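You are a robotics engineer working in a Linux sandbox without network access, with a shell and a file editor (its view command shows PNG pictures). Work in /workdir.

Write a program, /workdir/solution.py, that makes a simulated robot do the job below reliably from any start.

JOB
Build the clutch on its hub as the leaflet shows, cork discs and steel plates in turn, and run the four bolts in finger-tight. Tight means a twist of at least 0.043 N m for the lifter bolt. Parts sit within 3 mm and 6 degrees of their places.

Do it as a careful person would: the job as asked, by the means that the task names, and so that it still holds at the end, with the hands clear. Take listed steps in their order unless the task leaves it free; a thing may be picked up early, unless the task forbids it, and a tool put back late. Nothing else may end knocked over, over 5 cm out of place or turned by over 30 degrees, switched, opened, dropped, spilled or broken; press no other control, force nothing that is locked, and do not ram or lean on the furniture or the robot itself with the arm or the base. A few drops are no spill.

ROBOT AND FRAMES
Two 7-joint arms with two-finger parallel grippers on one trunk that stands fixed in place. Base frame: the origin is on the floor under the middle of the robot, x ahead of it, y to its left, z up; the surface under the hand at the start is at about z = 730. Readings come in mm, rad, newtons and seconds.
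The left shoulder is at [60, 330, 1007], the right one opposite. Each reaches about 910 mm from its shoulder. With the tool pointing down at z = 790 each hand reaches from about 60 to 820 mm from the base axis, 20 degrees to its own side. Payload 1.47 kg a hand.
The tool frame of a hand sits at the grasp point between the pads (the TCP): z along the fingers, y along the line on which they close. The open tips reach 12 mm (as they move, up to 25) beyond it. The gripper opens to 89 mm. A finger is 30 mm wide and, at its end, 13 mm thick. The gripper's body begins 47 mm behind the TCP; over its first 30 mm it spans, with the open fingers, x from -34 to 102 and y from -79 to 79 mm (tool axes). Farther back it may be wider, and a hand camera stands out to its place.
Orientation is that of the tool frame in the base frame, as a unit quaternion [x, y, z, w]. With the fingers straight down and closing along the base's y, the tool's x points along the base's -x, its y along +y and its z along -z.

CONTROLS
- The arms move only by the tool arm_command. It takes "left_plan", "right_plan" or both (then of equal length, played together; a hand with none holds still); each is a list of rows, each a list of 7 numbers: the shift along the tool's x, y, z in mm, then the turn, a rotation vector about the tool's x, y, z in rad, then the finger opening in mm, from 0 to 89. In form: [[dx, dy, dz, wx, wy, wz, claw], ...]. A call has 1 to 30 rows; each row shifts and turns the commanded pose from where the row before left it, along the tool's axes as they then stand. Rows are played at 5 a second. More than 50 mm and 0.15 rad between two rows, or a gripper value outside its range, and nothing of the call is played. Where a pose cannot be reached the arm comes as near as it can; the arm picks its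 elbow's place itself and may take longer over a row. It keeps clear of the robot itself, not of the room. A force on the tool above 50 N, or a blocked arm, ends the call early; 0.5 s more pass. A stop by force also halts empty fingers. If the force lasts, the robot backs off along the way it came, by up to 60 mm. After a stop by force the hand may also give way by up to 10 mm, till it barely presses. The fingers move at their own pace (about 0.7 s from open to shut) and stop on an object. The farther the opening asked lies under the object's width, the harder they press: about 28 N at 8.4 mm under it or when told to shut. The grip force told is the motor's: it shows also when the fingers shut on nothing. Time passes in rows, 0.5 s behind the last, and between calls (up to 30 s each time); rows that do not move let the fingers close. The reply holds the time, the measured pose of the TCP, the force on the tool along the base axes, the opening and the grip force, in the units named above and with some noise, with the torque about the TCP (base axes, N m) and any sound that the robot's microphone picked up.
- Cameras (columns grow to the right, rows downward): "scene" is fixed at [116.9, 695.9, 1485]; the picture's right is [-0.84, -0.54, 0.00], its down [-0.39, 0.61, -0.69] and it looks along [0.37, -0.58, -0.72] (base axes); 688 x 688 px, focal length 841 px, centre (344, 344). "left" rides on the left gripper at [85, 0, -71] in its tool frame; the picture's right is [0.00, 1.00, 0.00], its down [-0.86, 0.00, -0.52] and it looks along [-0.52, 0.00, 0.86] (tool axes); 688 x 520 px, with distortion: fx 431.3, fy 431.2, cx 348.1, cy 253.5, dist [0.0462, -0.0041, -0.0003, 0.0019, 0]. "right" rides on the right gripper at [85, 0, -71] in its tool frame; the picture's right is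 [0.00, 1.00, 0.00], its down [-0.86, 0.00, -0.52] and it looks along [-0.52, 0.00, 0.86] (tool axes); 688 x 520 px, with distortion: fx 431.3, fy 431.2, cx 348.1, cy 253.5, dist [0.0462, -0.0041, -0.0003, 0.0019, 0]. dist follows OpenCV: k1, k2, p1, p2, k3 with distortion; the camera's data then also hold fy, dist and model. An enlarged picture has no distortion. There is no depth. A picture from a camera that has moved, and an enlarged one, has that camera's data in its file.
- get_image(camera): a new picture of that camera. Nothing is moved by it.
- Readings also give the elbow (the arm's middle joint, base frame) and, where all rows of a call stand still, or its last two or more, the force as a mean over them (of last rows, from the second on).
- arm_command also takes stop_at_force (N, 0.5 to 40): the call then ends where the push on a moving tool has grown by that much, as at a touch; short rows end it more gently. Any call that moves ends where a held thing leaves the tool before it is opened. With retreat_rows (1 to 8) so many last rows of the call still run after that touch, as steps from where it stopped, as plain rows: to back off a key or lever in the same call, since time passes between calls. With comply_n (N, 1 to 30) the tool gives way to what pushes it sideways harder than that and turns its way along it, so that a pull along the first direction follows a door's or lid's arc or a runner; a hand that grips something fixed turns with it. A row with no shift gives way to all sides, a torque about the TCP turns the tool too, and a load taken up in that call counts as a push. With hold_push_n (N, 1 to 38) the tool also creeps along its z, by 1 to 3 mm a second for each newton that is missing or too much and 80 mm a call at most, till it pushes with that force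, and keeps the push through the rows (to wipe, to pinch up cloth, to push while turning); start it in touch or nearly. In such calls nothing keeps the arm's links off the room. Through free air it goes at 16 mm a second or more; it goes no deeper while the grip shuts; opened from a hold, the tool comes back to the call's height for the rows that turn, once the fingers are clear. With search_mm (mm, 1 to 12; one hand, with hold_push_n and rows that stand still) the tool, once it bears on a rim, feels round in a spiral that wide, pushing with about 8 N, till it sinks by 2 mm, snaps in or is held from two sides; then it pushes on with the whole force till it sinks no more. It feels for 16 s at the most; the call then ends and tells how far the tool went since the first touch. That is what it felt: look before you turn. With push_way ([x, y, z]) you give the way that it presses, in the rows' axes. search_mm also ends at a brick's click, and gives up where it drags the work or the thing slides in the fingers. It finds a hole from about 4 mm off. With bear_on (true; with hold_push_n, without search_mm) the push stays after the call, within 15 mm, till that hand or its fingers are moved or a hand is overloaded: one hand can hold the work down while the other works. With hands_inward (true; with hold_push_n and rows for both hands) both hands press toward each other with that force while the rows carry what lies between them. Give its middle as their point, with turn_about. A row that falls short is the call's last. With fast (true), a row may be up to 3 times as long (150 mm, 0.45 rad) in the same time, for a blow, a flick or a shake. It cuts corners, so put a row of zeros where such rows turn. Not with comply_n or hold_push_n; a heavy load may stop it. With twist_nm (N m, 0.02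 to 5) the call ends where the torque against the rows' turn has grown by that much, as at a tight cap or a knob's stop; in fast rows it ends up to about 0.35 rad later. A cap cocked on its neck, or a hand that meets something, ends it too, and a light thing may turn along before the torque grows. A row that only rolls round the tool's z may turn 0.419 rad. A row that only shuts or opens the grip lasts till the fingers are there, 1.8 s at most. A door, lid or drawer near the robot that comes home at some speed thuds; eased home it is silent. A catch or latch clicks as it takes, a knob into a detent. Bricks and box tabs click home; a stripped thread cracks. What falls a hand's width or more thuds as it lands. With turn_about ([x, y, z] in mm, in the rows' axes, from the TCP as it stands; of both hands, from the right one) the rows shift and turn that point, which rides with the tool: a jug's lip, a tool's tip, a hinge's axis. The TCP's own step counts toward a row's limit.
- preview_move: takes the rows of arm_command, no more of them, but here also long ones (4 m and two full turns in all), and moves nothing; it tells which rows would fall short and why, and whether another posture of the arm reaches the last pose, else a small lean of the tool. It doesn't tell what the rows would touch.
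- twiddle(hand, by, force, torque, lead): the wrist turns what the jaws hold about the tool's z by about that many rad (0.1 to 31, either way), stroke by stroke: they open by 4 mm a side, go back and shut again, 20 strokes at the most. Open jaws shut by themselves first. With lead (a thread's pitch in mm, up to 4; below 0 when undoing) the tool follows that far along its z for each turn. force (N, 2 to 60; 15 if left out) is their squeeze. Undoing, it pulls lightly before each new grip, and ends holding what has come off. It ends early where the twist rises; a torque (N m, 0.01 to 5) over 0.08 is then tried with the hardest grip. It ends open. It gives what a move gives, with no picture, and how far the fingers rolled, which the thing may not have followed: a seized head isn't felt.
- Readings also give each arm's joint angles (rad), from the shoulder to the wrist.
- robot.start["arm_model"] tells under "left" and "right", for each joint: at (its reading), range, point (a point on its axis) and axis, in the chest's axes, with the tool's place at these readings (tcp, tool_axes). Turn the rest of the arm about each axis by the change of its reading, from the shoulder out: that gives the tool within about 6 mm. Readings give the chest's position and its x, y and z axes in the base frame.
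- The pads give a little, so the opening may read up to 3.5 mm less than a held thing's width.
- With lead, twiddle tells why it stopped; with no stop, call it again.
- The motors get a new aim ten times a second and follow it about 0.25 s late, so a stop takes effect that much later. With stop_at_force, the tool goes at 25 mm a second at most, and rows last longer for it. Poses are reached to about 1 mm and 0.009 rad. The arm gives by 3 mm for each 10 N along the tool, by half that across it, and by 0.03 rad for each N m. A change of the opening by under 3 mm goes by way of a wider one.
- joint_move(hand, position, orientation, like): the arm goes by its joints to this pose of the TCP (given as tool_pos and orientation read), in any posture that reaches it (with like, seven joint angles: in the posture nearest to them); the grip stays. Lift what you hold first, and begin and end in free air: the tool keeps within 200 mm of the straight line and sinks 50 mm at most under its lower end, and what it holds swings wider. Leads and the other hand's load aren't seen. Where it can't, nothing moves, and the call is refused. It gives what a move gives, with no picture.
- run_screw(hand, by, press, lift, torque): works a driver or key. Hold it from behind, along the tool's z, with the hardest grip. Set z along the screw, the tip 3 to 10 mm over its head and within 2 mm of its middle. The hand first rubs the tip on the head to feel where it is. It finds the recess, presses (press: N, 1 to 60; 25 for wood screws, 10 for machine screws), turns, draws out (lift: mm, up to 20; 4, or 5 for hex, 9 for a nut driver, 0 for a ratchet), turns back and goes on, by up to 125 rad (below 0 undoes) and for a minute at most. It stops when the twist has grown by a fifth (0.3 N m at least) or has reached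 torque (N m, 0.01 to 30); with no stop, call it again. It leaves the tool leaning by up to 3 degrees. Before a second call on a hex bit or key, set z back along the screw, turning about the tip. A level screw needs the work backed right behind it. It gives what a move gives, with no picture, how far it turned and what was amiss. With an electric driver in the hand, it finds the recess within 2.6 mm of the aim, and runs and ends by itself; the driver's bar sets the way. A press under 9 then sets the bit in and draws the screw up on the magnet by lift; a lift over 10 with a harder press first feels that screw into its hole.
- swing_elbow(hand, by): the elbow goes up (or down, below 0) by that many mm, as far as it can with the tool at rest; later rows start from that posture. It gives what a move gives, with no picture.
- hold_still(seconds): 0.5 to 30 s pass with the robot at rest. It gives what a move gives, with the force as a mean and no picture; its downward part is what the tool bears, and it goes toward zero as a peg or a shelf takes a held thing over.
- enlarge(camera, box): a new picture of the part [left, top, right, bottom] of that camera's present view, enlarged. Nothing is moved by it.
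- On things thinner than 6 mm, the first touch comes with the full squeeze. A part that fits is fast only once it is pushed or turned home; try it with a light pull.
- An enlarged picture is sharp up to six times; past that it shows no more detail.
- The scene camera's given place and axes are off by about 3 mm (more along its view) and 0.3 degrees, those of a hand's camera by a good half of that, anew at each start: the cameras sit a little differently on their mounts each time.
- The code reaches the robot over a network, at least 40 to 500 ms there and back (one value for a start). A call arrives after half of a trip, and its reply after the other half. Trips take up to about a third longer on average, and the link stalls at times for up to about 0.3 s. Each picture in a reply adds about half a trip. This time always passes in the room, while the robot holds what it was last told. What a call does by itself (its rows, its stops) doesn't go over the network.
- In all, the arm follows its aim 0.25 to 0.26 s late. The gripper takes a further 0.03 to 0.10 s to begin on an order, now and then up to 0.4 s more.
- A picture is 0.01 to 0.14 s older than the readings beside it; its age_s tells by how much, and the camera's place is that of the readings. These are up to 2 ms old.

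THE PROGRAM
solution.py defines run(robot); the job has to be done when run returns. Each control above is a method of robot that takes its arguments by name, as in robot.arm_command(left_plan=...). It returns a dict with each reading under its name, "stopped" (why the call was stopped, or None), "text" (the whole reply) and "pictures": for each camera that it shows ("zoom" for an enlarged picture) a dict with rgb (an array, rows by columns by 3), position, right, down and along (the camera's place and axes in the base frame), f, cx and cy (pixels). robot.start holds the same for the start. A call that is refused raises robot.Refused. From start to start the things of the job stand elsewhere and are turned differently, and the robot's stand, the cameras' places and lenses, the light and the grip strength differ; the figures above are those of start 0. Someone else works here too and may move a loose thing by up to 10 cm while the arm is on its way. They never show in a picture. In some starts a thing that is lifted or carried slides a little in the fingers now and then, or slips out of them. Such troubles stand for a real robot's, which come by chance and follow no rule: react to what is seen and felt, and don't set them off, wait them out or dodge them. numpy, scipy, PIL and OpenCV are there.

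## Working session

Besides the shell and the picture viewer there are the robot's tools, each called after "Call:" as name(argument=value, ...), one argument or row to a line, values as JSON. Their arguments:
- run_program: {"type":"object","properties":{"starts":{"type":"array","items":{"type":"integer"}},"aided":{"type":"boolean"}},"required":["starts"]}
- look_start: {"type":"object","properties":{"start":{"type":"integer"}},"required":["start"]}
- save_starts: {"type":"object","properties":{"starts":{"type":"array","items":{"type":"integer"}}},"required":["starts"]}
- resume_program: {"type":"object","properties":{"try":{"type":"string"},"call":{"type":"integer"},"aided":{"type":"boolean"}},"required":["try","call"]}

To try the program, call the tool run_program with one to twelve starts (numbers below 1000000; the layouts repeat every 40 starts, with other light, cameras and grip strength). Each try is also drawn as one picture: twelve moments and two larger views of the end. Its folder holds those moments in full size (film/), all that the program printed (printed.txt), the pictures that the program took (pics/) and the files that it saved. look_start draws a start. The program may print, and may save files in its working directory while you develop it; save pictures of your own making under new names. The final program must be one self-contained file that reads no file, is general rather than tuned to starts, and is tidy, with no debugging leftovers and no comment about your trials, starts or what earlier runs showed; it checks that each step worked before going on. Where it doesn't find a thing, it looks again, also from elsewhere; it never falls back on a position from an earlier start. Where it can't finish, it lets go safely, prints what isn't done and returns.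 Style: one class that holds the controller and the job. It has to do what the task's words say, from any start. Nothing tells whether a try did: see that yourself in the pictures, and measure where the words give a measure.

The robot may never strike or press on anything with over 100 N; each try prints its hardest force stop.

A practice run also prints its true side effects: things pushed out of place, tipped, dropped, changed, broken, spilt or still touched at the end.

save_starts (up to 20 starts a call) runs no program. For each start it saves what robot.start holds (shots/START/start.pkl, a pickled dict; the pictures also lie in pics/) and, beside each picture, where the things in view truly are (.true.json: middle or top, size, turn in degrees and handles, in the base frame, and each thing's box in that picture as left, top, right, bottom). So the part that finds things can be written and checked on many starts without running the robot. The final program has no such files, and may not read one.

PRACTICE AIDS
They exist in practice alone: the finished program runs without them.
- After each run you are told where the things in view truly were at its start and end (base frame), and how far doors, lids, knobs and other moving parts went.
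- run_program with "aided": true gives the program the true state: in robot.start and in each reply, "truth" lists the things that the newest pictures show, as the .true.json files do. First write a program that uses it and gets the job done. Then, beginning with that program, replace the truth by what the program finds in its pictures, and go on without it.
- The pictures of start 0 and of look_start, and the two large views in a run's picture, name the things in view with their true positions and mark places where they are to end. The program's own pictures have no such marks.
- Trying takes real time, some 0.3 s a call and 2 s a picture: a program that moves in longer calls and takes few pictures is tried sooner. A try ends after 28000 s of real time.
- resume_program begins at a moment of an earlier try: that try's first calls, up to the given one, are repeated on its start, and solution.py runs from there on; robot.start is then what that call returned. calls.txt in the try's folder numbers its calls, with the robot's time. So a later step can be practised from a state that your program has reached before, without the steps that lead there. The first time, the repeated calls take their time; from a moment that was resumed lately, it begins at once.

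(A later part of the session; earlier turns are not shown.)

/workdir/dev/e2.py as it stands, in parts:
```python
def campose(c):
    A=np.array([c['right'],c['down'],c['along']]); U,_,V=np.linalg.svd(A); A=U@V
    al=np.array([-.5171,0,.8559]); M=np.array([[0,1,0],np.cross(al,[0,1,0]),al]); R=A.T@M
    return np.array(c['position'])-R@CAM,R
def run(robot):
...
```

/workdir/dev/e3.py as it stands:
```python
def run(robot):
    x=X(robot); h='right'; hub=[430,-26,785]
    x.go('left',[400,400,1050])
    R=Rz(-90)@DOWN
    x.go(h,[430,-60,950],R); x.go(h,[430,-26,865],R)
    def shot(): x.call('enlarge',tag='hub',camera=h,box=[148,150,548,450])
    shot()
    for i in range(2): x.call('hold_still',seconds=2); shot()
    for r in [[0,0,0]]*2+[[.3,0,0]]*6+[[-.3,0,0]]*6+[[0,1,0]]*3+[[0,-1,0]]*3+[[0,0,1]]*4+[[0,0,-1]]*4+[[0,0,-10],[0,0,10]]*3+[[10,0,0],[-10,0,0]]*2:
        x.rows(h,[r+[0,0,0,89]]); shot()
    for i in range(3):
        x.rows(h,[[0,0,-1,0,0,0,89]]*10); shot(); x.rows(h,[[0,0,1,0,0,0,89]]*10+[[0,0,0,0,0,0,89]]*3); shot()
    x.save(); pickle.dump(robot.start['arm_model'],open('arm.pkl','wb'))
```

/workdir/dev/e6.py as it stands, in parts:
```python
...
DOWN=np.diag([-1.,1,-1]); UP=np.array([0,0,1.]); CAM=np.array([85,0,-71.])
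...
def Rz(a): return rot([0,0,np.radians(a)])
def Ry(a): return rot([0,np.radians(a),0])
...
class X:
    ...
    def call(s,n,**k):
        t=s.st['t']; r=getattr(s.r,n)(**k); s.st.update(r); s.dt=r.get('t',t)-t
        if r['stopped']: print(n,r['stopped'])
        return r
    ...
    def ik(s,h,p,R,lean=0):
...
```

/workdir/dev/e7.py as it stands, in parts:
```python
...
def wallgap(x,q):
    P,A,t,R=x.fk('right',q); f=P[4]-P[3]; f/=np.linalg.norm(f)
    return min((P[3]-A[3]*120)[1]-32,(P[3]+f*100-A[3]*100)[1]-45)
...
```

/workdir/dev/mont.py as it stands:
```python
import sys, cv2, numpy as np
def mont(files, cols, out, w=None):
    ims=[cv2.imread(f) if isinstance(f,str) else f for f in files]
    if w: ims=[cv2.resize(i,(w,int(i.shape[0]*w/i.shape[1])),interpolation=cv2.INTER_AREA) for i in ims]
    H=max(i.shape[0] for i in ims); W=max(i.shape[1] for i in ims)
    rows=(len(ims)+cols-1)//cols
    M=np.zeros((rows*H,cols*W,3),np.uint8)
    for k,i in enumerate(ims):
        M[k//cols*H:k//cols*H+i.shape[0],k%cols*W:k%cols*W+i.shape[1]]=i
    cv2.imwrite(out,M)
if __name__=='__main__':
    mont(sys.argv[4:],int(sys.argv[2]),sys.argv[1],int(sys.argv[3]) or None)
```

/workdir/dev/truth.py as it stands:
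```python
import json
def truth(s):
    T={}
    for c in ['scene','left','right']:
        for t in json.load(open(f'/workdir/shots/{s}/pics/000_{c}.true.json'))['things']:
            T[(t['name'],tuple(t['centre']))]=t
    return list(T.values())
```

View /workdir/view/a.png

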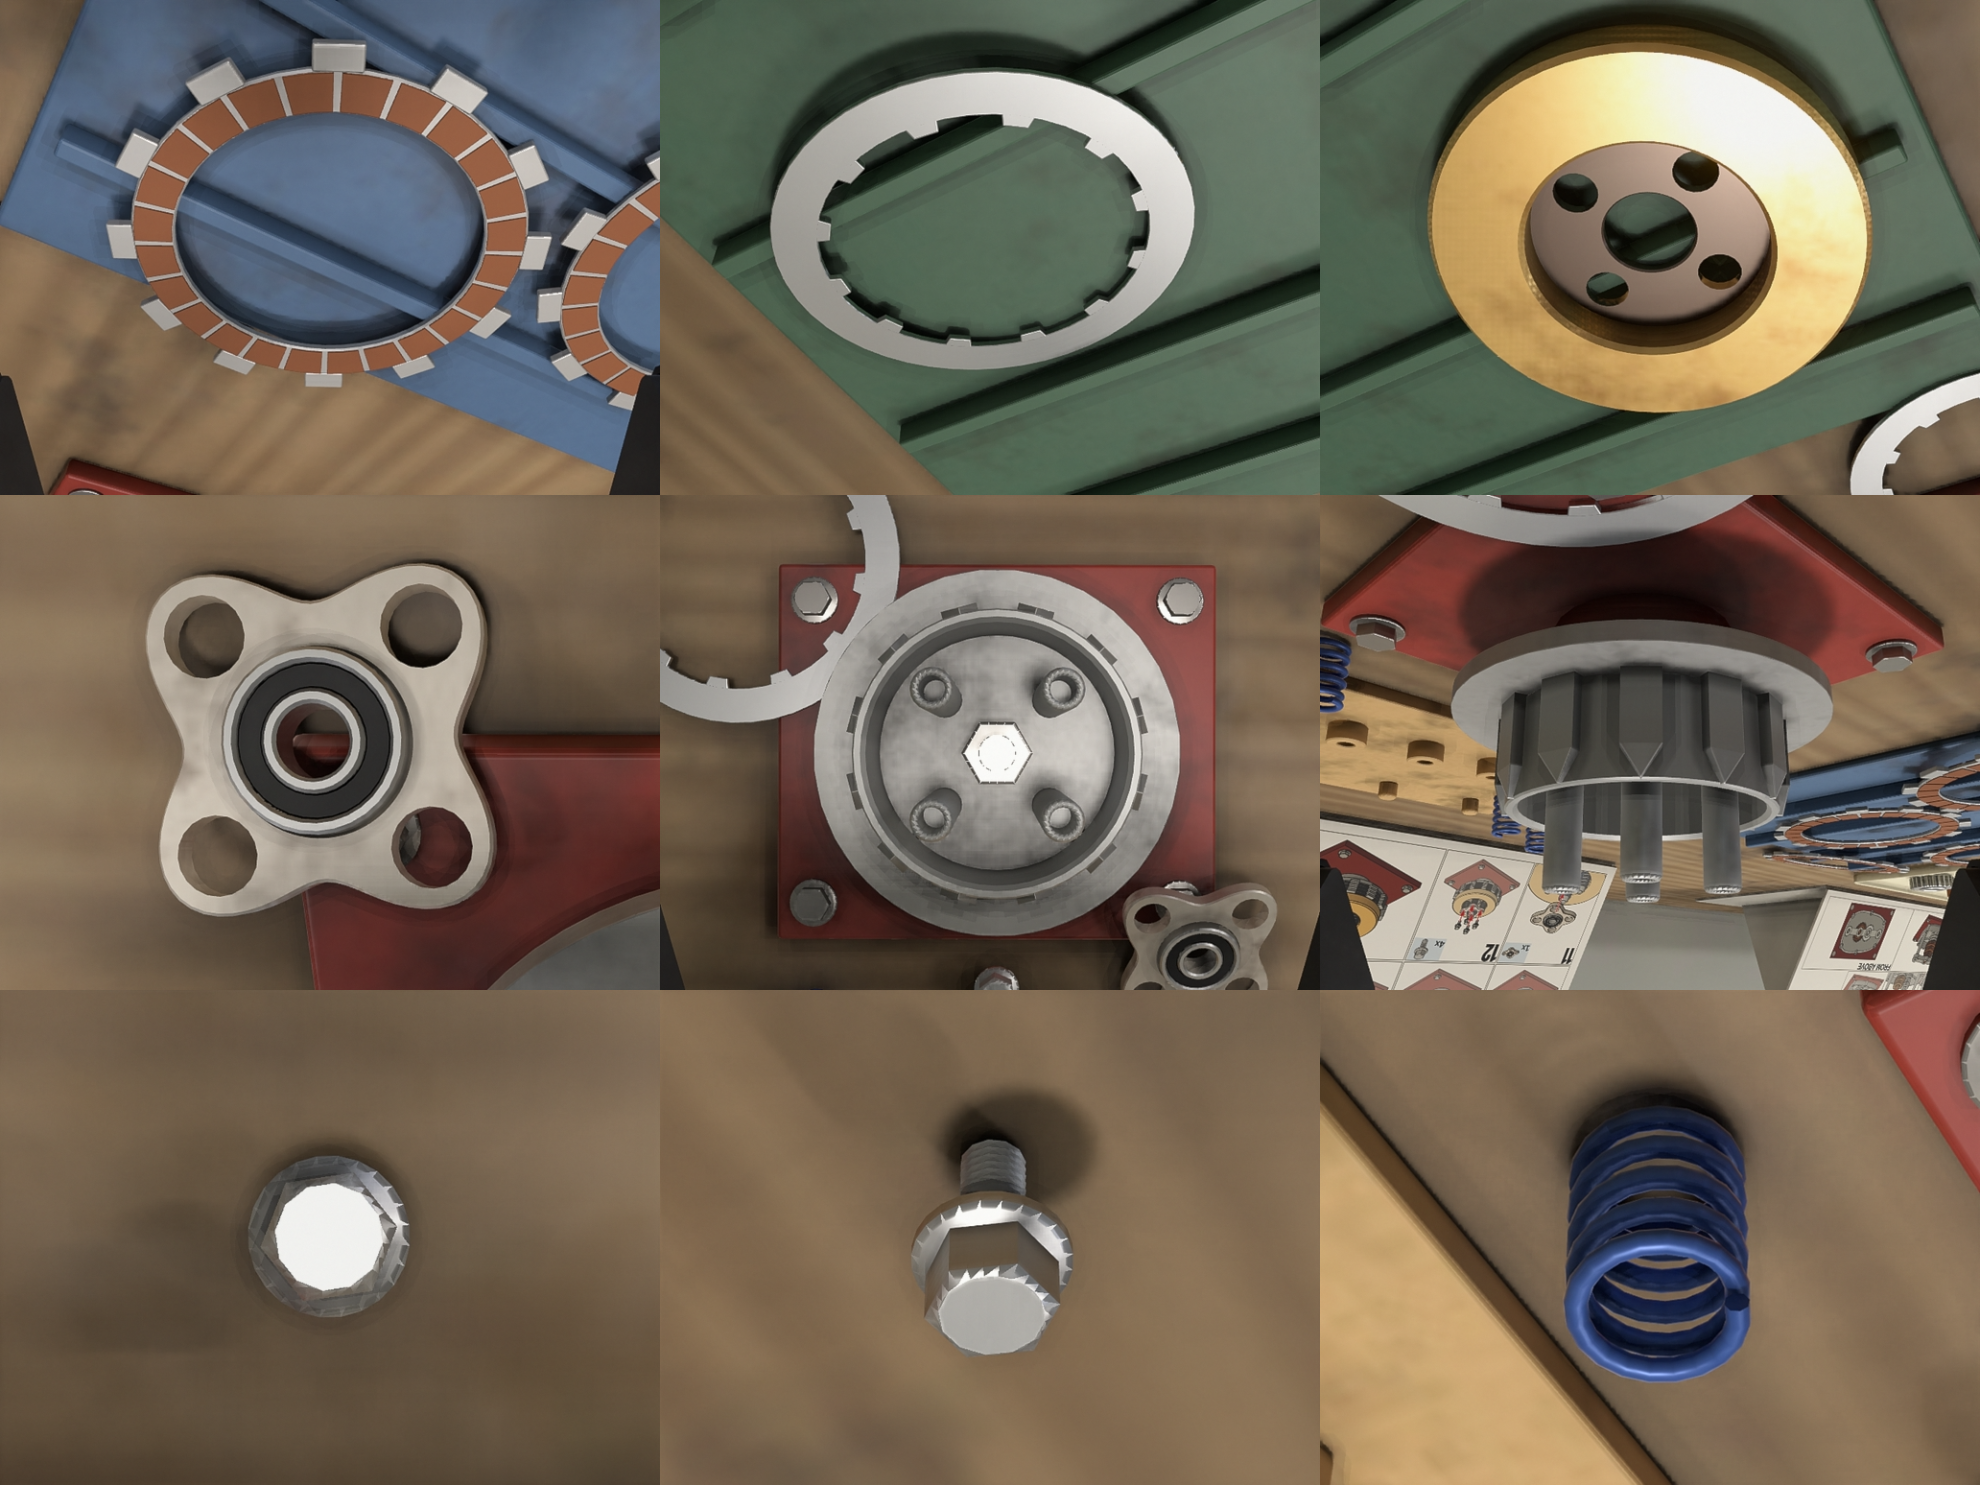

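```bash
cd /workdir && cat > src/a_base.py <<'E'
"""Builds a multi-plate clutch on its hub with two arms and their hand cameras.

Lengths are in mm, angles in radians unless a name or a docstring says degrees.
A pose is a pair (position, rotation matrix).
"""
from types import SimpleNamespace as Record

import cv2
import numpy as np
from scipy.spatial.transform import Rotation

HANDS = ("left", "right")
UP = np.array([0.0, 0.0, 1.0])
FINGERS_DOWN = np.diag([-1.0, 1.0, -1.0])
TABLE = 730.0


# ---------------------------------------------------------------- geometry

def unit(v):
    v = np.asarray(v, float)
    return v / np.maximum(np.linalg.norm(v, axis=-1, keepdims=True), 1e-9)


def norm(v):
    return np.linalg.norm(v, axis=-1)


def turn(vector):
    """Rotation matrix of a rotation vector."""
    return cv2.Rodrigues(np.array(vector, float))[0]


def turn_of(matrix):
    return Rotation.from_matrix(matrix).as_rotvec()


def about_x(degrees):
    return turn([np.radians(degrees), 0, 0])


def about_y(degrees):
    return turn([0, np.radians(degrees), 0])


def about_z(degrees):
    return turn([0, 0, np.radians(degrees)])


def swing(start, end):
    """The shortest rotation that takes one direction to another."""
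    axis = np.cross(unit(start), unit(end))
    if norm(axis) < 1e-9:
        axis = np.cross(unit(start), [0.6, 0.8, 0.0]) * 1e-8
    return turn(unit(axis * 1e6) * np.arctan2(norm(axis), unit(start) @ unit(end)))


def degrees_between(a, b):
    return np.degrees(np.arccos(np.clip(unit(a) @ unit(b), -1, 1)))


def wrap(value, period=360.0):
    return (value + period / 2) % period - period / 2


def heading(v):
    """Degrees from the x axis to a vector, seen from above."""
    return np.degrees(np.arctan2(v[1], v[0]))


def spoke(degrees):
    a = np.radians(degrees)
    return np.stack([np.cos(a), np.sin(a), 0 * a], -1)


def to_world(pose, points):
    return np.asarray(points, float) @ pose[1].T + pose[0]


def to_local(pose, points):
    return (np.asarray(points, float) - pose[0]) @ pose[1]


def compose(outer, inner):
    return to_world(outer, inner[0]), outer[1] @ inner[1]


def inverse(pose):
    return -pose[1].T @ pose[0], pose[1].T
E
cat > src/b_shapes.py <<'E'


# ------------------------------------------------------------------ shapes
# A shape has its origin under its middle and z along its axis. It is a set of
# edge points (place, tangent, normal of the wall, +1 for an upper edge or -1
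# for a lower one, 1 if the edge looks the same at any turn about z) and a set
# of tubes (x, y, inner radius, outer radius, bottom, top) that hide edges.

def arc(radius, degrees, centre=(0, 0), hole=False):
    """Points of a circle at the given angles, with the normals of its wall."""
    way = spoke(np.asarray(degrees, float).ravel())
    return way * radius + [*centre, 0], -way if hole else way


def circle(radius, count, centre=(0, 0), hole=False):
    return arc(radius, (np.arange(count) + 0.5) * 360 / count, centre, hole)


def repeated(points, normals, count, first=0.0):
    turns = [about_z(first + 360 / count * k) for k in range(count)]
    flat = [np.c_[np.array(a, float), np.zeros(len(a))] for a in (points, normals)]
    return tuple(np.vstack([a @ t.T for t in turns]) for a in flat)


def edge(contour, z, side=1, is_round=False):
    points, normals = contour
    tags = np.tile([side, is_round], (len(points), 1))
    return np.c_[points + z * UP, np.cross(UP, normals), normals, tags]


def wall(contour, bottom, top, is_round=False):
    return np.vstack([edge(contour, top, 1, is_round), edge(contour, bottom, -1, is_round)])


def shape(edges, tubes, period, flanks=()):
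    tubes = np.array(tubes, float)
    return Record(edges=np.vstack(edges), tubes=tubes, period=period, flanks=flanks,
                  radius=(norm(tubes[:, :2]) + tubes[:, 3]).max(), height=tubes[:, 5].max())


def twelfths(*offsets):
    return np.add.outer(np.arange(12) * 30.0, offsets)


def teeth(root, tip, width):
    """Tips and flanks of twelve square teeth."""
    way, half, middle = np.sign(tip - root), width / 2, (root + tip) / 2
    return repeated([(tip, -half / 2), (tip, half / 2), (middle, -half), (middle, half)],
                    [(way, 0), (way, 0), (0, -1), (0, 1)], 12)


def star_rim(lobe, waist):
    side = np.radians([-75, -50, -25, 0, 25, 50, 75]) + np.pi / 4
    normals = np.c_[np.cos(side), np.sin(side)]
    return repeated([*(POST + lobe * normals), (waist, 0)], [*normals, (1, 0)], 4)


def hub_shape():
    sides = ([(60, y) for y in range(-60, 61, 15)], [(x, 70) for x in range(-48, 49, 16)])
    edges = [wall(circle(53, 60), FLANGE_TOP - 4, FLANGE_TOP, True),
             edge(circle(37, 48), DRUM_TOP, 1, True),
             edge(circle(35, 48, hole=True), DRUM_TOP, 1, True),
             edge(repeated(sides[0], [(1, 0)] * len(sides[0]), 2), 0),
             edge(repeated(sides[1], [(0, 1)] * len(sides[1]), 2), 0)]
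    edges += [edge(circle(3.38, 12, p, hole=True), POST_TOP) for p in POSTS]
    posts = [(*p, 0, 5, 30, POST_TOP) for p in POSTS]
    tubes = [(0, 0, 0, 53, FLANGE_TOP - 4, FLANGE_TOP), (0, 0, 35, 37, FLANGE_TOP, DRUM_TOP),
             (0, 0, 35, 40, FLANGE_TOP, DRUM_TOP - 6), (0, 0, 0, 25, 0, FLANGE_TOP)]
    return shape(edges, tubes + posts, 180, [(*p, 5, DRUM_TOP + 2, POST_TOP - 2) for p in POSTS])


POST = 15.2
POSTS = [(POST, POST), (-POST, -POST), (-POST, POST), (POST, -POST)]
FLANGE_TOP, DRUM_TOP, POST_TOP = 26.5, 53.0, 73.3
BASE_TOP = TABLE + 8
SHAPES = {
    "hub": hub_shape(),
    "cork": shape([edge(arc(52, twelfths(3.5, 11, 19, 26.5)), 3, 1, True),
                   wall(circle(41, 48, hole=True), 0, 3, True),
                   edge(teeth(53, 58.5, 11), 2.5)],
                  [(0, 0, 41, 52, 0, 3)], 30),
    "steel": shape([wall(circle(52, 72), 0, 2, True),
                    wall(arc(41, twelfths(8, 15, 22), hole=True), 0, 2, True),
                    edge(teeth(41, 38, 6), 2)],
                   [(0, 0, 41, 52, 0, 2)], 30),
    "gold": shape([edge(circle(52.5, 60), 13, 1, True), edge(circle(53.5, 60), 1, -1, True),
                   edge(circle(30, 40, hole=True), 13, 1, True),
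                   edge(circle(11.5, 20, hole=True), 4, 1, True),
                   *[edge(circle(5.7, 12, p, hole=True), 4) for p in POSTS]],
                  [(0, 0, 30, 53.5, 0, 13), (0, 0, 11.5, 30, 0, 4)], 90),
    "star": shape([wall(star_rim(8.5, 19.5), 0, 5),
                   edge(circle(10.7, 28), 8, 1, True), edge(circle(7.5, 20), 8, 1, True),
                   *[edge(circle(5.7, 12, p, hole=True), 5) for p in POSTS]],
                  [(0, 0, 5, 13, 0, 8), *[(*p, 5.7, 8.5, 0, 5) for p in POSTS]], 90),
}
E
cat > src/c_fit.py <<'E'


# ------------------------------------------------------ pictures and fitting

def make_view(picture):
    """A picture without distortion, with the pose of its camera."""
    u, _, v = np.linalg.svd(np.array([picture["right"], picture["down"], picture["along"]]).T)
    rgb = np.asarray(picture["rgb"])
    return Record(rgb=rgb, pose=(np.array(picture["position"], float), u @ v), focal=picture["f"],
                  centre=np.array([picture["cx"], picture["cy"]]) - 0.5, blurred={},
                  free=np.ones(rgb.shape[:2], np.uint8))


def project(view, points):
    local = to_local(view.pose, points)
    return view.centre + view.focal * local[..., :2] / np.maximum(local[..., 2:], 1.0)


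def on_level(view, pixels, z):
    """Where the rays through these pixels meet the height z."""
    flat = (np.asarray(pixels, float) - view.centre) / view.focal
    rays = np.concatenate([flat, np.ones_like(flat[..., :1])], -1) @ view.pose[1].T
    return view.pose[0] + rays * ((z - view.pose[0][2]) / np.minimum(rays[..., 2], -1e-3))[..., None]


def sample(image, pixels, border=cv2.BORDER_REPLICATE):
    grid = np.asarray(pixels, np.float32)
    rows = grid.reshape(-1, grid.shape[-2] if grid.ndim > 2 else 1, 2)
    values = cv2.remap(image, rows, None, cv2.INTER_LINEAR, borderMode=border)
    return values.reshape(grid.shape[:-1] + image.shape[2:])


def in_sight(view, points):
    """Which points fall inside the picture and beside the fingers."""
    return sample(view.free, project(view, points), cv2.BORDER_CONSTANT) > 0


def log_image(view, blur=0.8):
    if blur not in view.blurred:
        smooth = cv2.GaussianBlur(view.rgb.astype(np.float32), (0, 0), blur)
        view.blurred[blur] = np.log(smooth + 25)
    return view.blurred[blur]


def behind_tubes(points, eye, tubes, skin=0.3):
    """Which points the tubes hide from the eye; a negative skin fattens the tubes."""
    way = eye - points
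    rise = np.where(abs(way[:, 2]) < 1e-6, 1e-6, way[:, 2])
    hidden = np.zeros(len(points), bool)
    for x, y, inner, outer, bottom, top in tubes:
        ends = np.sort([(bottom + skin - points[:, 2]) / rise, (top - skin - points[:, 2]) / rise], 0)
        first, last = np.clip(ends, 0, 1)
        start, flat = points[:, :2] - (x, y), way[:, :2]
        nearest = np.clip(-(start * flat).sum(1) / ((flat ** 2).sum(1) + 1e-9), first, last)
        near, *far = (norm(start + t[:, None] * flat) for t in (nearest, first, last))
        hidden |= (last > first) & (near < outer - skin) & (np.maximum(*far) > inner + skin)
    return hidden


def behind_things(points, view, things, skin=-0.8):
    hidden = np.zeros(len(points), bool)
    for thing in things:
        hidden |= behind_tubes(to_local(thing.pose, points), to_local(thing.pose, view.pose[0]),
                               SHAPES[thing.kind].tubes, skin)
    return hidden


def outline(view, kind, pose, covers=(), round_only=False):
    """Places and tangents of the edges of a shape that the view shows."""
    model = SHAPES[kind]
    eye = to_local(pose, view.pose[0])
    edges = model.edges[model.edges[:, 10] > 0] if round_only else model.edges
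    sight = unit(eye - edges[:, :3])
    edges = edges[(sight[:, 2] * edges[:, 9] > 0) | ((sight * edges[:, 6:9]).sum(1) > 0.1), :6]
    for x, y, radius, bottom, top in model.flanks:
        across = unit(np.cross(UP, eye - [x, y, 0])) * radius
        if abs(unit(eye - [x, y, top])[2]) < 0.96:
            lines = [[*(side * across + [x, y, z]), *UP] for side in (-1, 1)
                     for z in np.arange(bottom, top + 0.1, 2.0)]
            edges = np.vstack([edges, lines])
    edges = edges[~behind_tubes(edges[:, :3], eye, model.tubes)]
    points, tangents = to_world(pose, edges[:, :3]), edges[:, 3:] @ pose[1].T
    if not len(points):
        return points, tangents
    seen = in_sight(view, points) & ~behind_things(points, view, covers)
    return points[seen], tangents[seen]


def edge_frames(view, points, tangents, origin):
    """Pixels, their normals, and how far each moves along its normal as the pose changes."""
    pixels = project(view, points)
    along = unit(project(view, points + 0.1 * tangents) - pixels)
    normals = np.c_[along[:, 1], -along[:, 0]]
    depth = to_local(view.pose, points)[:, 2:]
    slope = np.c_[view.focal * normals, -((pixels - view.centre) * normals).sum(1)] / depth
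    slope = slope @ view.pose[1].T
    return pixels, normals, np.c_[slope, np.cross(points - origin, slope)]


def edge_profiles(view, pixels, normals, reach, step):
    """Offsets along the normals, and the contrast found at each."""
    count = int(np.ceil(reach / step)) + 1
    offsets = np.arange(-count, count + 1) * step
    blur = 0.8 if step < 1.1 else 1.6 if step < 2.2 else 3.0
    values = sample(log_image(view, blur), pixels[:, None] + offsets[:, None] * normals[:, None])
    return offsets[1:-1], norm(values[:, 2:] - values[:, :-2]) * (blur + 0.5) / step


def edge_worth(contrast):
    return contrast ** 2 / (contrast ** 2 + 0.15 ** 2)


def nearest_edges(view, pixels, normals, reach):
    """Offset of the best edge near each pixel, and how much it can be trusted."""
    step = max(0.5, reach / 8)
    offsets, contrast = edge_profiles(view, pixels, normals, reach * 1.3, step)
    before, here, after = contrast[:, :-2], contrast[:, 1:-1], contrast[:, 2:]
    peaks = here * (here >= before) * (here >= after)
    best = (np.sqrt(peaks) * np.exp(-(offsets[1:-1] / reach) ** 2)).argmax(1)
    rows = np.arange(len(best))
    before, here, after = before[rows, best], here[rows, best], after[rows, best]
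    shift = np.clip(0.5 * (before - after) / (before - 2 * here + after - 1e-6), -0.5, 0.5)
    return offsets[1 + best] + shift * step, edge_worth(peaks[rows, best])


def moved(pose, change):
    return pose[0] + change[:3], turn(change[3:]) @ pose[1]


def change_between(start, end):
    return np.r_[end[0] - start[0], turn_of(end[1] @ start[1].T)]


def spread(across, upward, tilt, twist):
    """Covariance of a pose from deviations in mm and degrees."""
    return np.diag(np.r_[across, across, upward, np.radians([tilt, tilt, twist])] ** 2)


def pixels_per_mm(view, point):
    return view.focal / max(to_local(view.pose, point)[2], 20.0)


def search_pose(view, kind, pose, doubt, covers, round_only):
    """Random search, coarse to fine, for the pose whose edges lie on the most contrast."""
    random = np.random.default_rng(0)
    root = np.linalg.cholesky(doubt)
    for scale in (1.0, 0.4, 0.15):
        points, tangents = outline(view, kind, pose, covers, round_only)
        if len(points) < 12:
            break
        pixels, normals, slopes = edge_frames(view, points, tangents, pose[0])
        slopes = slopes @ root * scale
        reach = min(3 * norm(slopes).max(), 90)
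        if reach < 2.5:
            break
        step = max(0.7, reach / 22)
        offsets, contrast = edge_profiles(view, pixels, normals, reach, step)
        worth = edge_worth(contrast) + 0.25 * np.minimum(contrast, 1)
        worth[:, [0, -1]] = 0
        trials, rows = random.normal(size=(2500, 6)), np.arange(len(points))
        trials[0] = 0
        for jitter in (0.3, 0.18, 0.1, 0.05, 0):
            columns = np.rint((trials @ slopes.T - offsets[0]) / step).astype(int)
            scores = worth[rows, np.clip(columns, 0, len(offsets) - 1)].mean(1)
            elite = trials[np.argsort(0.004 * (trials ** 2).sum(1) - scores)[:25]]
            trials = np.vstack([elite, np.repeat(elite, 24, 0) + jitter * random.normal(size=(600, 6))])
        pose = moved(pose, root @ elite[0] * scale)
    return pose


def polish_pose(view, kind, pose, prior, doubt, covers, round_only=False):
    """Robust least squares on the nearest edges; gives pose, covariance and share of edges met."""
    weight = np.linalg.inv(doubt)
    fine = 0.5 + 0.12 * pixels_per_mm(view, pose[0])
    for reach in fine * np.array([3.0, 2.2, 1.6, 1.6]):
        points, tangents = outline(view, kind, pose, covers, round_only)
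        if len(points) < 12:
            return pose, doubt, 0.0
        pixels, normals, slopes = edge_frames(view, points, tangents, pose[0])
        offsets, trust = nearest_edges(view, pixels, normals, reach)
        change, strayed = np.zeros(6), change_between(prior, pose)
        for _ in range(4):
            misses = offsets - slopes @ change
            weights = trust / (1 + (misses / (0.4 * reach)) ** 2) ** 2 / (1.5 * fine) ** 2
            system = slopes.T @ (slopes * weights[:, None]) + weight
            change = np.linalg.solve(system, slopes.T @ (weights * offsets) - weight @ strayed)
        pose = moved(pose, change)
    met = trust * np.exp(-0.5 * (misses / fine) ** 2)
    return pose, np.linalg.inv(system), met.sum() / max(len(met), 30)


def best_twist(view, kind, pose, covers):
    """The turn about a shape's own axis at which its edges fit best."""
    period = SHAPES[kind].period
    reach = 1 + 0.6 * pixels_per_mm(view, pose[0])
    best = (-1.0, pose)
    for angle in np.arange(24) * period / 24 - period / 2:
        trial = (pose[0], pose[1] @ about_z(angle))
        points, tangents = outline(view, kind, trial, covers)
        if len(points) >= 12:
            offsets, trust = nearest_edges(view, *edge_frames(view, points, tangents, pose[0])[:2], reach)
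            score = (trust * np.exp(-(offsets / reach) ** 2)).mean()
            if score > best[0]:
                best = (score, trial)
    return best[1]


def fit(view, kind, pose, doubt, covers=(), any_twist=False):
    """The thing of this kind that the view shows near a pose."""
    found = search_pose(view, kind, pose, doubt, covers, any_twist)
    if any_twist:
        found = polish_pose(view, kind, found, pose, doubt, covers, True)[0]
        twisted = best_twist(view, kind, found, covers)
        pose, found = (pose[0], pose[1] @ found[1].T @ twisted[1]), twisted
        found = search_pose(view, kind, found, spread(0.4, 0.6, 1, 2), covers, False)
    found, doubt, score = polish_pose(view, kind, found, pose, doubt, covers)
    return Record(kind=kind, pose=found, doubt=doubt, score=score)
E
cat > dev/lib.py <<'E'
import glob,pickle,sys,os,time,json
sys.path.insert(0,'/workdir/dev')
from mont import mont
for _f in sorted(glob.glob('/workdir/src/*.py')): exec(compile(open(_f).read(),_f,'exec'),globals())
np.set_printoptions(precision=2,suppress=True,linewidth=200)
def oldviews(run,tag):
    L=pickle.load(open(f'/workdir/runs/{run}/log.pkl','rb'))
    return [make_view(l['pics']['zoom']) for l in L if l['name']=='enlarge' and l['tag']==tag]
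def draw(view,things,im=None,sc=1,col=(0,255,0),covers=()):
    im=cv2.resize(view.rgb[...,::-1].copy(),None,fx=sc,fy=sc,interpolation=cv2.INTER_CUBIC) if im is None else im
    for t in things:
        P,T=outline(view,t.kind,t.pose,covers)
        for u in (project(view,P)+.5)*sc-.5: cv2.circle(im,(int(u[0]*16),int(u[1]*16)),14,col,-1,cv2.LINE_AA,4)
    return im
def desc(t): return '%s %s tilt %.1f yaw %.1f sc %.2f'%(t.kind,t.pose[0],degrees_between(t.pose[1][:,2],UP),heading(t.pose[1][:,0]),t.score)
E
cat > dev/t3.py <<'E'
from lib import *
ims=[]
for kind,p in (('cork',[396,196,743]),('steel',[563,-309,740]),('gold',[418,-262,743]),('star',[493,38,739]),('hub',[430,-26,738])):
    for v in oldviews('005_start0',kind)[:5]:
        t0=time.time(); t=fit(v,kind,(np.array(p)+[1.5,-1.5,0],np.eye(3)),spread(2.5,3,5 if kind!='hub' else .5,3),any_twist=kind!='hub'); print(desc(t),np.sqrt(np.diag(t.doubt))[:3],'%.2fs'%(time.time()-t0))
    ims.append(draw(v,[t]))
mont(ims,3,'/workdir/view/a.png',660)
E
cd dev && python3 t3.py; grep -n "aim\|zoom" e3.py e2.py | head
```

```text
cork [392.86 193.8  736.3 ] tilt 4.0 yaw -2.7 sc 0.65 [0.15 0.14 0.25] 0.12s
cork [397.38 194.71 737.9 ] tilt 0.6 yaw -2.5 sc 0.64 [0.25 0.09 0.3 ] 0.11s
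cork [395.35 193.4  737.18] tilt 0.7 yaw -2.5 sc 0.64 [0.13 0.2  0.29] 0.10s
steel [ 563.9  -310.91  740.11] tilt 6.0 yaw -9.7 sc 0.55 [0.3  0.21 0.39] 0.09s
steel [ 563.35 -310.14  741.34] tilt 6.2 yaw -9.7 sc 0.74 [0.19 0.06 0.23] 0.08s
steel [ 563.11 -310.45  741.33] tilt 6.0 yaw -9.6 sc 0.77 [0.11 0.17 0.24] 0.07s
gold [ 417.91 -262.7   743.71] tilt 6.7 yaw -15.9 sc 0.79 [0.07 0.06 0.25] 0.06s
gold [ 416.22 -261.41  742.15] tilt 5.8 yaw -16.7 sc 0.53 [0.31 0.07 0.35] 0.07s
gold [ 417.63 -262.74  742.71] tilt 9.6 yaw -15.6 sc 0.58 [0.16 0.27 0.34] 0.06s
star [494.04  36.28 739.45] tilt 3.1 yaw 3.0 sc 0.39 [0.24 0.18 0.82] 0.06s
star [493.59  36.97 736.12] tilt 8.0 yaw 8.5 sc 0.30 [0.86 0.11 0.95] 0.07s
star [494.3   38.57 738.58] tilt 7.4 yaw -0.4 sc 0.52 [0.26 0.19 0.52] 0.07s
hub [430.4  -26.68 739.03] tilt 0.4 yaw -0.1 sc 0.73 [0.09 0.08 0.17] 0.04s
hub [429.43 -25.83 739.71] tilt 0.2 yaw 0.1 sc 0.68 [0.15 0.09 0.16] 0.07s
hub [430.1  -26.16 739.35] tilt 0.2 yaw -0.2 sc 0.72 [0.09 0.17 0.16] 0.07s
hub [429.44 -25.51 738.83] tilt 0.0 yaw -0.0 sc 0.64 [0.1  0.18 0.17] 0.07s
hub [430.11 -24.89 739.36] tilt 0.2 yaw -0.2 sc 0.71 [0.11 0.09 0.16] 0.07s
```

View /workdir/view/a.png

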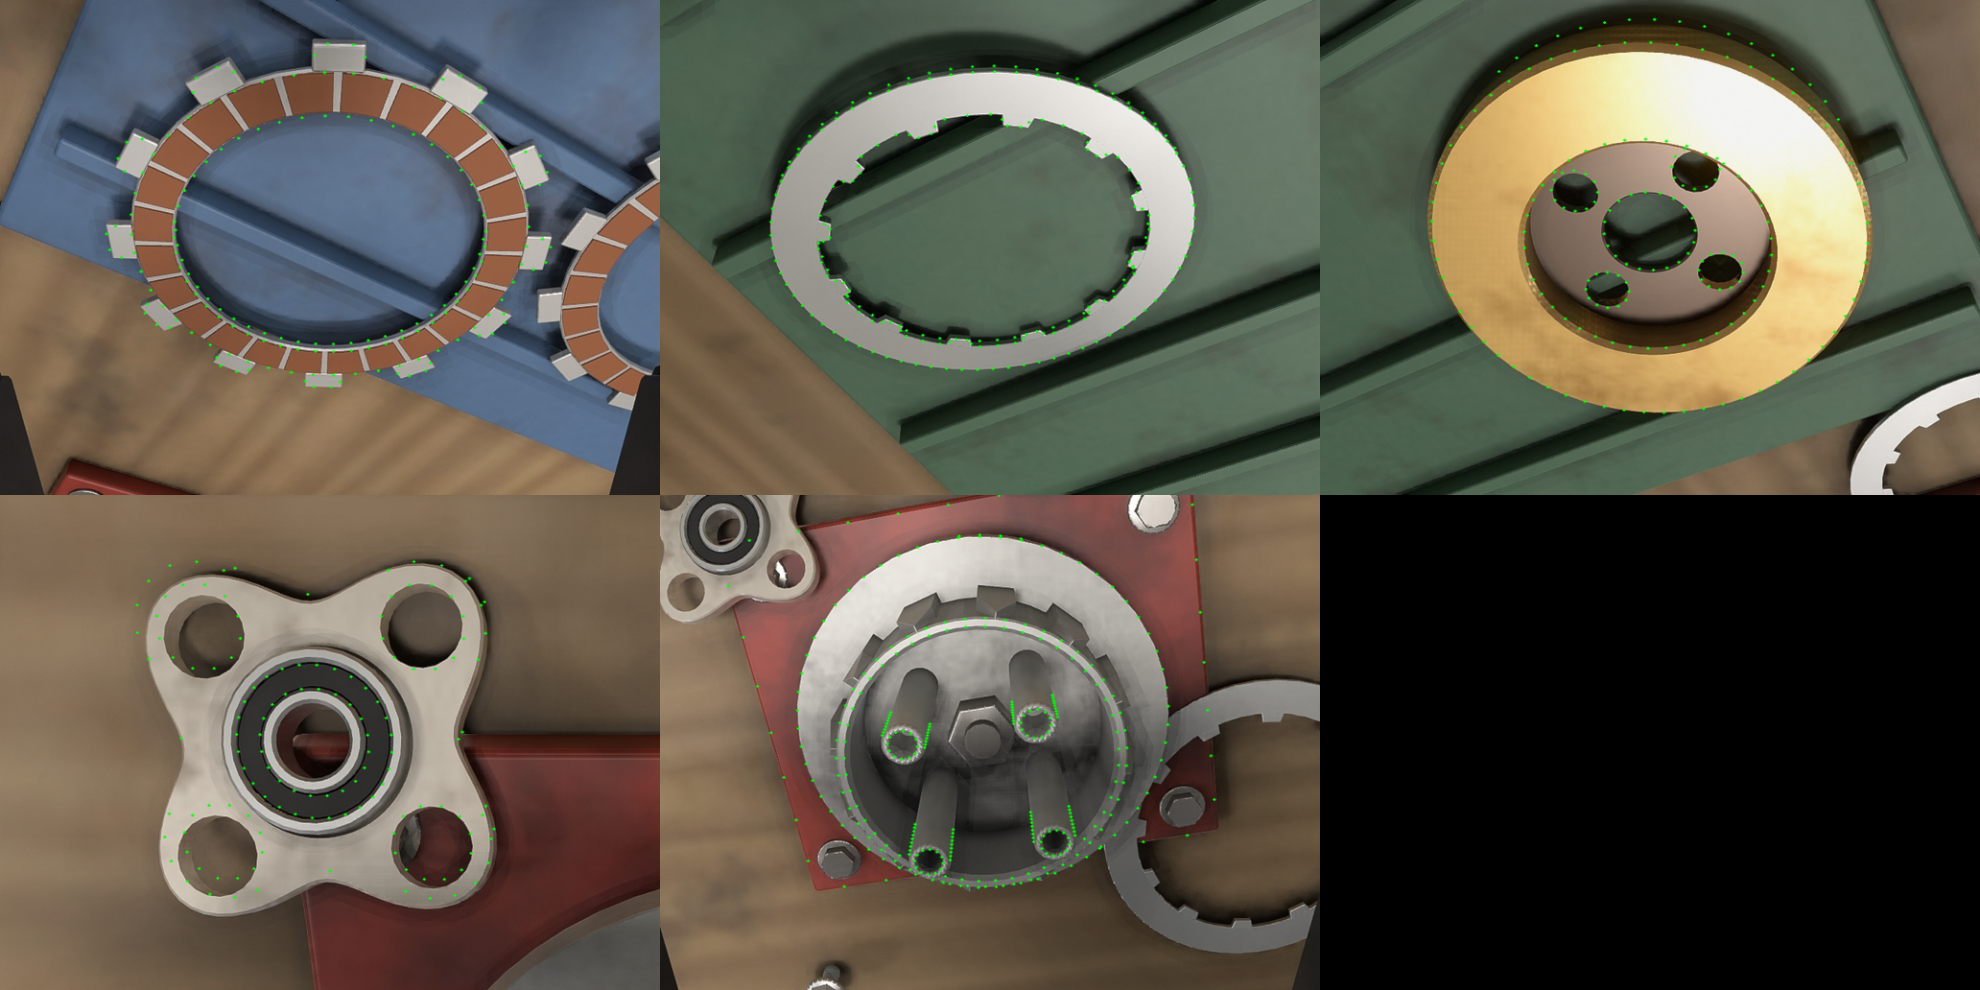

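```bash
cd /workdir && python3 -c "
import sys; sys.path.insert(0,'dev')
from truth import truth
for s in (0,1,22):
  for t in truth(s): print({k:v for k,v in t.items() if k not in('box',)})
" | sort | awk 'NR%4==1' | cut -c1-260
cat > dev/e8.py <<'E'
import sys; sys.path.insert(0,'/workdir/dev')
from e7 import *
def run(robot):
    x=X(robot); V=[]
    def jm(h,p,R):
        q,e=x.ik(h,np.array(p,float),R,0)
        if e>1 or abs(q[6])>2.9 or (h=='right' and wallgap(x,q)<-490) or p[1]<-360 or p[0]>690: return False
        try: x.call('joint_move',hand=h,position=list(map(float,p)),orientation=list(map(float,Rot.from_matrix(R).as_quat())),like=list(map(float,q)))
        except robot.Refused as e: return False
        return True
    def shot(h,box,tag):
        r=x.call('enlarge',camera=h,box=list(box)); c=dict(r['pictures']['zoom']); im=c.pop('rgb'); c['png']=cv2.imencode('.png',im[...,::-1])[1]
        c.update(tag=tag,hand=h,tcp=x.pose(h),opening=x.st[h+'_opening']); V.append(c)
    def orbit(h,tag,t,rad,D):
        for yaw,tilt in ((180,31),(180,0),(240,0),(240,-14),(300,-14),(300,10),(300,31),(120,31),(120,0),(120,-14),(60,-14),(60,10),(180,-14),(180,50)):
            R=Rz(yaw)@Ry(tilt)@DOWN; d=D
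            while 1:
                p=np.array(t)-R@(CAM+d*np.array([-.517,0,.856]))
                if p[2]>(850 if np.hypot(p[0]-430,p[1]+26)<170 else 805): break
                d+=5
            if jm(h,p,R):
                w=max(44,431*rad/d); shot(h,[int(348-w*4/3),int(253-w),int(348+w*4/3),int(253+w)],tag)
        p,R=x.pose(h); jm(h,[p[0],p[1],930],Rz(180)@DOWN)
    jm('left',[430,330,980],Rz(180)@DOWN)
    jm('right',[430,-300,980],Rz(180)@DOWN)
    orbit('right','gold',[418,-262,749],60,190)
    orbit('right','steel',[563,-309,741],58,190)
    jm('right',[430,-320,980],Rz(180)@DOWN)
    orbit('left','cork',[503,240,744],64,190)
    orbit('left','star',[493,38,743],36,190)
    orbit('left','hub',[430,-26,780],70,200)
    orbit('left','bolt',[332,49,741],18,190)
    orbit('left','spring',[618,57,747],18,190)
    pickle.dump(V,open('views.pkl','wb'))
E
cp dev/e8.py solution.py
```

```text
{'name': 'blue coil spring', 'centre': [299.0, -157.0, 741.0], 'size': [16.0, 16.0, 22.0], 'yaw': 146.0, 'tilt': 0, 'foot_top_z': [730.0, 752.0]}
{'name': 'blue coil spring', 'centre': [515.0, -84.0, 741.0], 'size': [16.0, 16.0, 22.0], 'yaw': -16.0, 'tilt': 0, 'foot_top_z': [730.0, 752.0]}
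{'name': 'blue coil spring', 'centre': [641.0, -110.0, 747.0], 'size': [16.0, 16.0, 22.0], 'yaw': 123.0, 'tilt': 0, 'foot_top_z': [736.0, 758.0]}
{'name': 'cork clutch disc', 'centre': [348.0, 194.0, 744.0], 'size': [114.0, 114.0, 3.0], 'yaw': -15.0, 'tilt': 0, 'foot_top_z': [743.0, 746.0]}
{'name': 'cork clutch disc', 'centre': [474.0, 383.0, 744.0], 'size': [114.0, 114.0, 3.0], 'yaw': 106.0, 'tilt': 0, 'foot_top_z': [743.0, 746.0]}
{'name': 'cork clutch disc', 'centre': [597.0, 355.0, 741.0], 'size': [114.0, 114.0, 3.0], 'yaw': -44.0, 'tilt': 9, 'foot_top_z': [726.0, 755.0]}
{'name': 'gold pressure plate', 'centre': [418.0, -262.0, 749.0], 'size': [106.0, 106.0, 13.0], 'yaw': 74.0, 'tilt': 8, 'foot_top_z': [733.0, 764.0]}
{'name': 'lifter bolt', 'centre': [328.0, 8.0, 741.0], 'size': [14.0, 14.0, 21.0], 'yaw': -158.0, 'tilt': 0, 'foot_top_z': [730.0, 751.0]}
{'name': 'lifter bolt', 'centre': [448.0, -170.0, 741.0], 'size': [14.0, 14.0, 21.0], 'yaw': 51.0, 'tilt': 0, 'foot_top_z': [730.0, 751.0]}
{'name': 'star plate', 'centre': [454.0, 157.0, 747.0], 'size': [47.0, 47.0, 8.0], 'yaw': -179.0, 'tilt': 0, 'foot_top_z': [743.0, 751.0]}
{'name': 'steel clutch plate', 'centre': [406.0, -289.0, 744.0], 'size': [102.0, 102.0, 2.0], 'yaw': -27.0, 'tilt': 0, 'foot_top_z': [743.0, 745.0]}
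{'name': 'steel clutch plate', 'centre': [439.0, -312.0, 739.0], 'size': [102.0, 102.0, 2.0], 'yaw': -18.0, 'tilt': 9, 'foot_top_z': [728.0, 750.0]}
```

Call:
run_program(
  starts=[0],
)

```text
start 0: the program ran to its end; ended at 244 s after 186 calls; force stops 0; side effects: none; picture: runs/013_start0/film.png
truly, at the start (base frame, mm): cork clutch disc middle [474.0, 383.0, 744.0], turned 106.0 degrees; steel clutch plate middle [481.0, -411.0, 741.0], turned -176.0 degrees; cork clutch disc middle [396.0, 196.0, 744.0], turned 178.0 degrees; steel clutch plate middle [370.0, -107.0, 738.0], turned -40.0 degrees; cork clutch disc middle [597.0, 355.0, 741.0], turned -44.0 degrees; steel clutch plate middle [563.0, -309.0, 741.0], turned -100.0 degrees; cork clutch disc middle [503.0, 240.0, 744.0], turned -172.0 degrees; gold pressure plate middle [418.0, -262.0, 749.0], turned 74.0 degrees; blue coil spring middle [515.0, -84.0, 741.0], turned -16.0 degrees; blue coil spring middle [641.0, -110.0, 747.0], turned 123.0 degrees; blue coil spring middle [672.0, 117.0, 741.0], turned -106.0 degrees; blue coil spring middle [618.0, 57.0, 747.0], turned -165.0 degrees; star plate middle [493.0, 38.0, 743.0], turned 93.0 degrees; lifter bolt middle [718.0, -96.0, 741.0], turned 109.0 degrees; lifter bolt middle [332.0, 49.0, 741.0], turned 38.0 degrees; lifter bolt middle [709.0, -281.0, 741.0], turned 83.0 degrees
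truly, at the end (base frame, mm): cork clutch disc middle [474.0, 383.0, 744.0], turned 106.0 degrees; steel clutch plate middle [481.0, -411.0, 741.0], turned -176.0 degrees; cork clutch disc middle [396.0, 196.0, 744.0], turned 178.0 degrees; steel clutch plate middle [370.0, -107.0, 738.0], turned -40.0 degrees; cork clutch disc middle [597.0, 355.0, 741.0], turned -44.0 degrees; steel clutch plate middle [560.0, -309.0, 741.0], turned -103.0 degrees; cork clutch disc middle [503.0, 240.0, 744.0], turned -172.0 degrees; gold pressure plate middle [418.0, -262.0, 749.0], turned 74.0 degrees; blue coil spring middle [515.0, -84.0, 741.0], turned -16.0 degrees; blue coil spring middle [641.0, -110.0, 747.0], turned 123.0 degrees; blue coil spring middle [672.0, 117.0, 741.0], turned -106.0 degrees; blue coil spring middle [618.0, 57.0, 747.0], turned -165.0 degrees; star plate middle [493.0, 38.0, 743.0], turned 93.0 degrees; lifter bolt middle [718.0, -96.0, 741.0], turned 109.0 degrees; lifter bolt middle [332.0, 49.0, 741.0], turned 38.0 degrees; lifter bolt middle [504.0, -25.0, 741.0], turned 7.0 degrees
```

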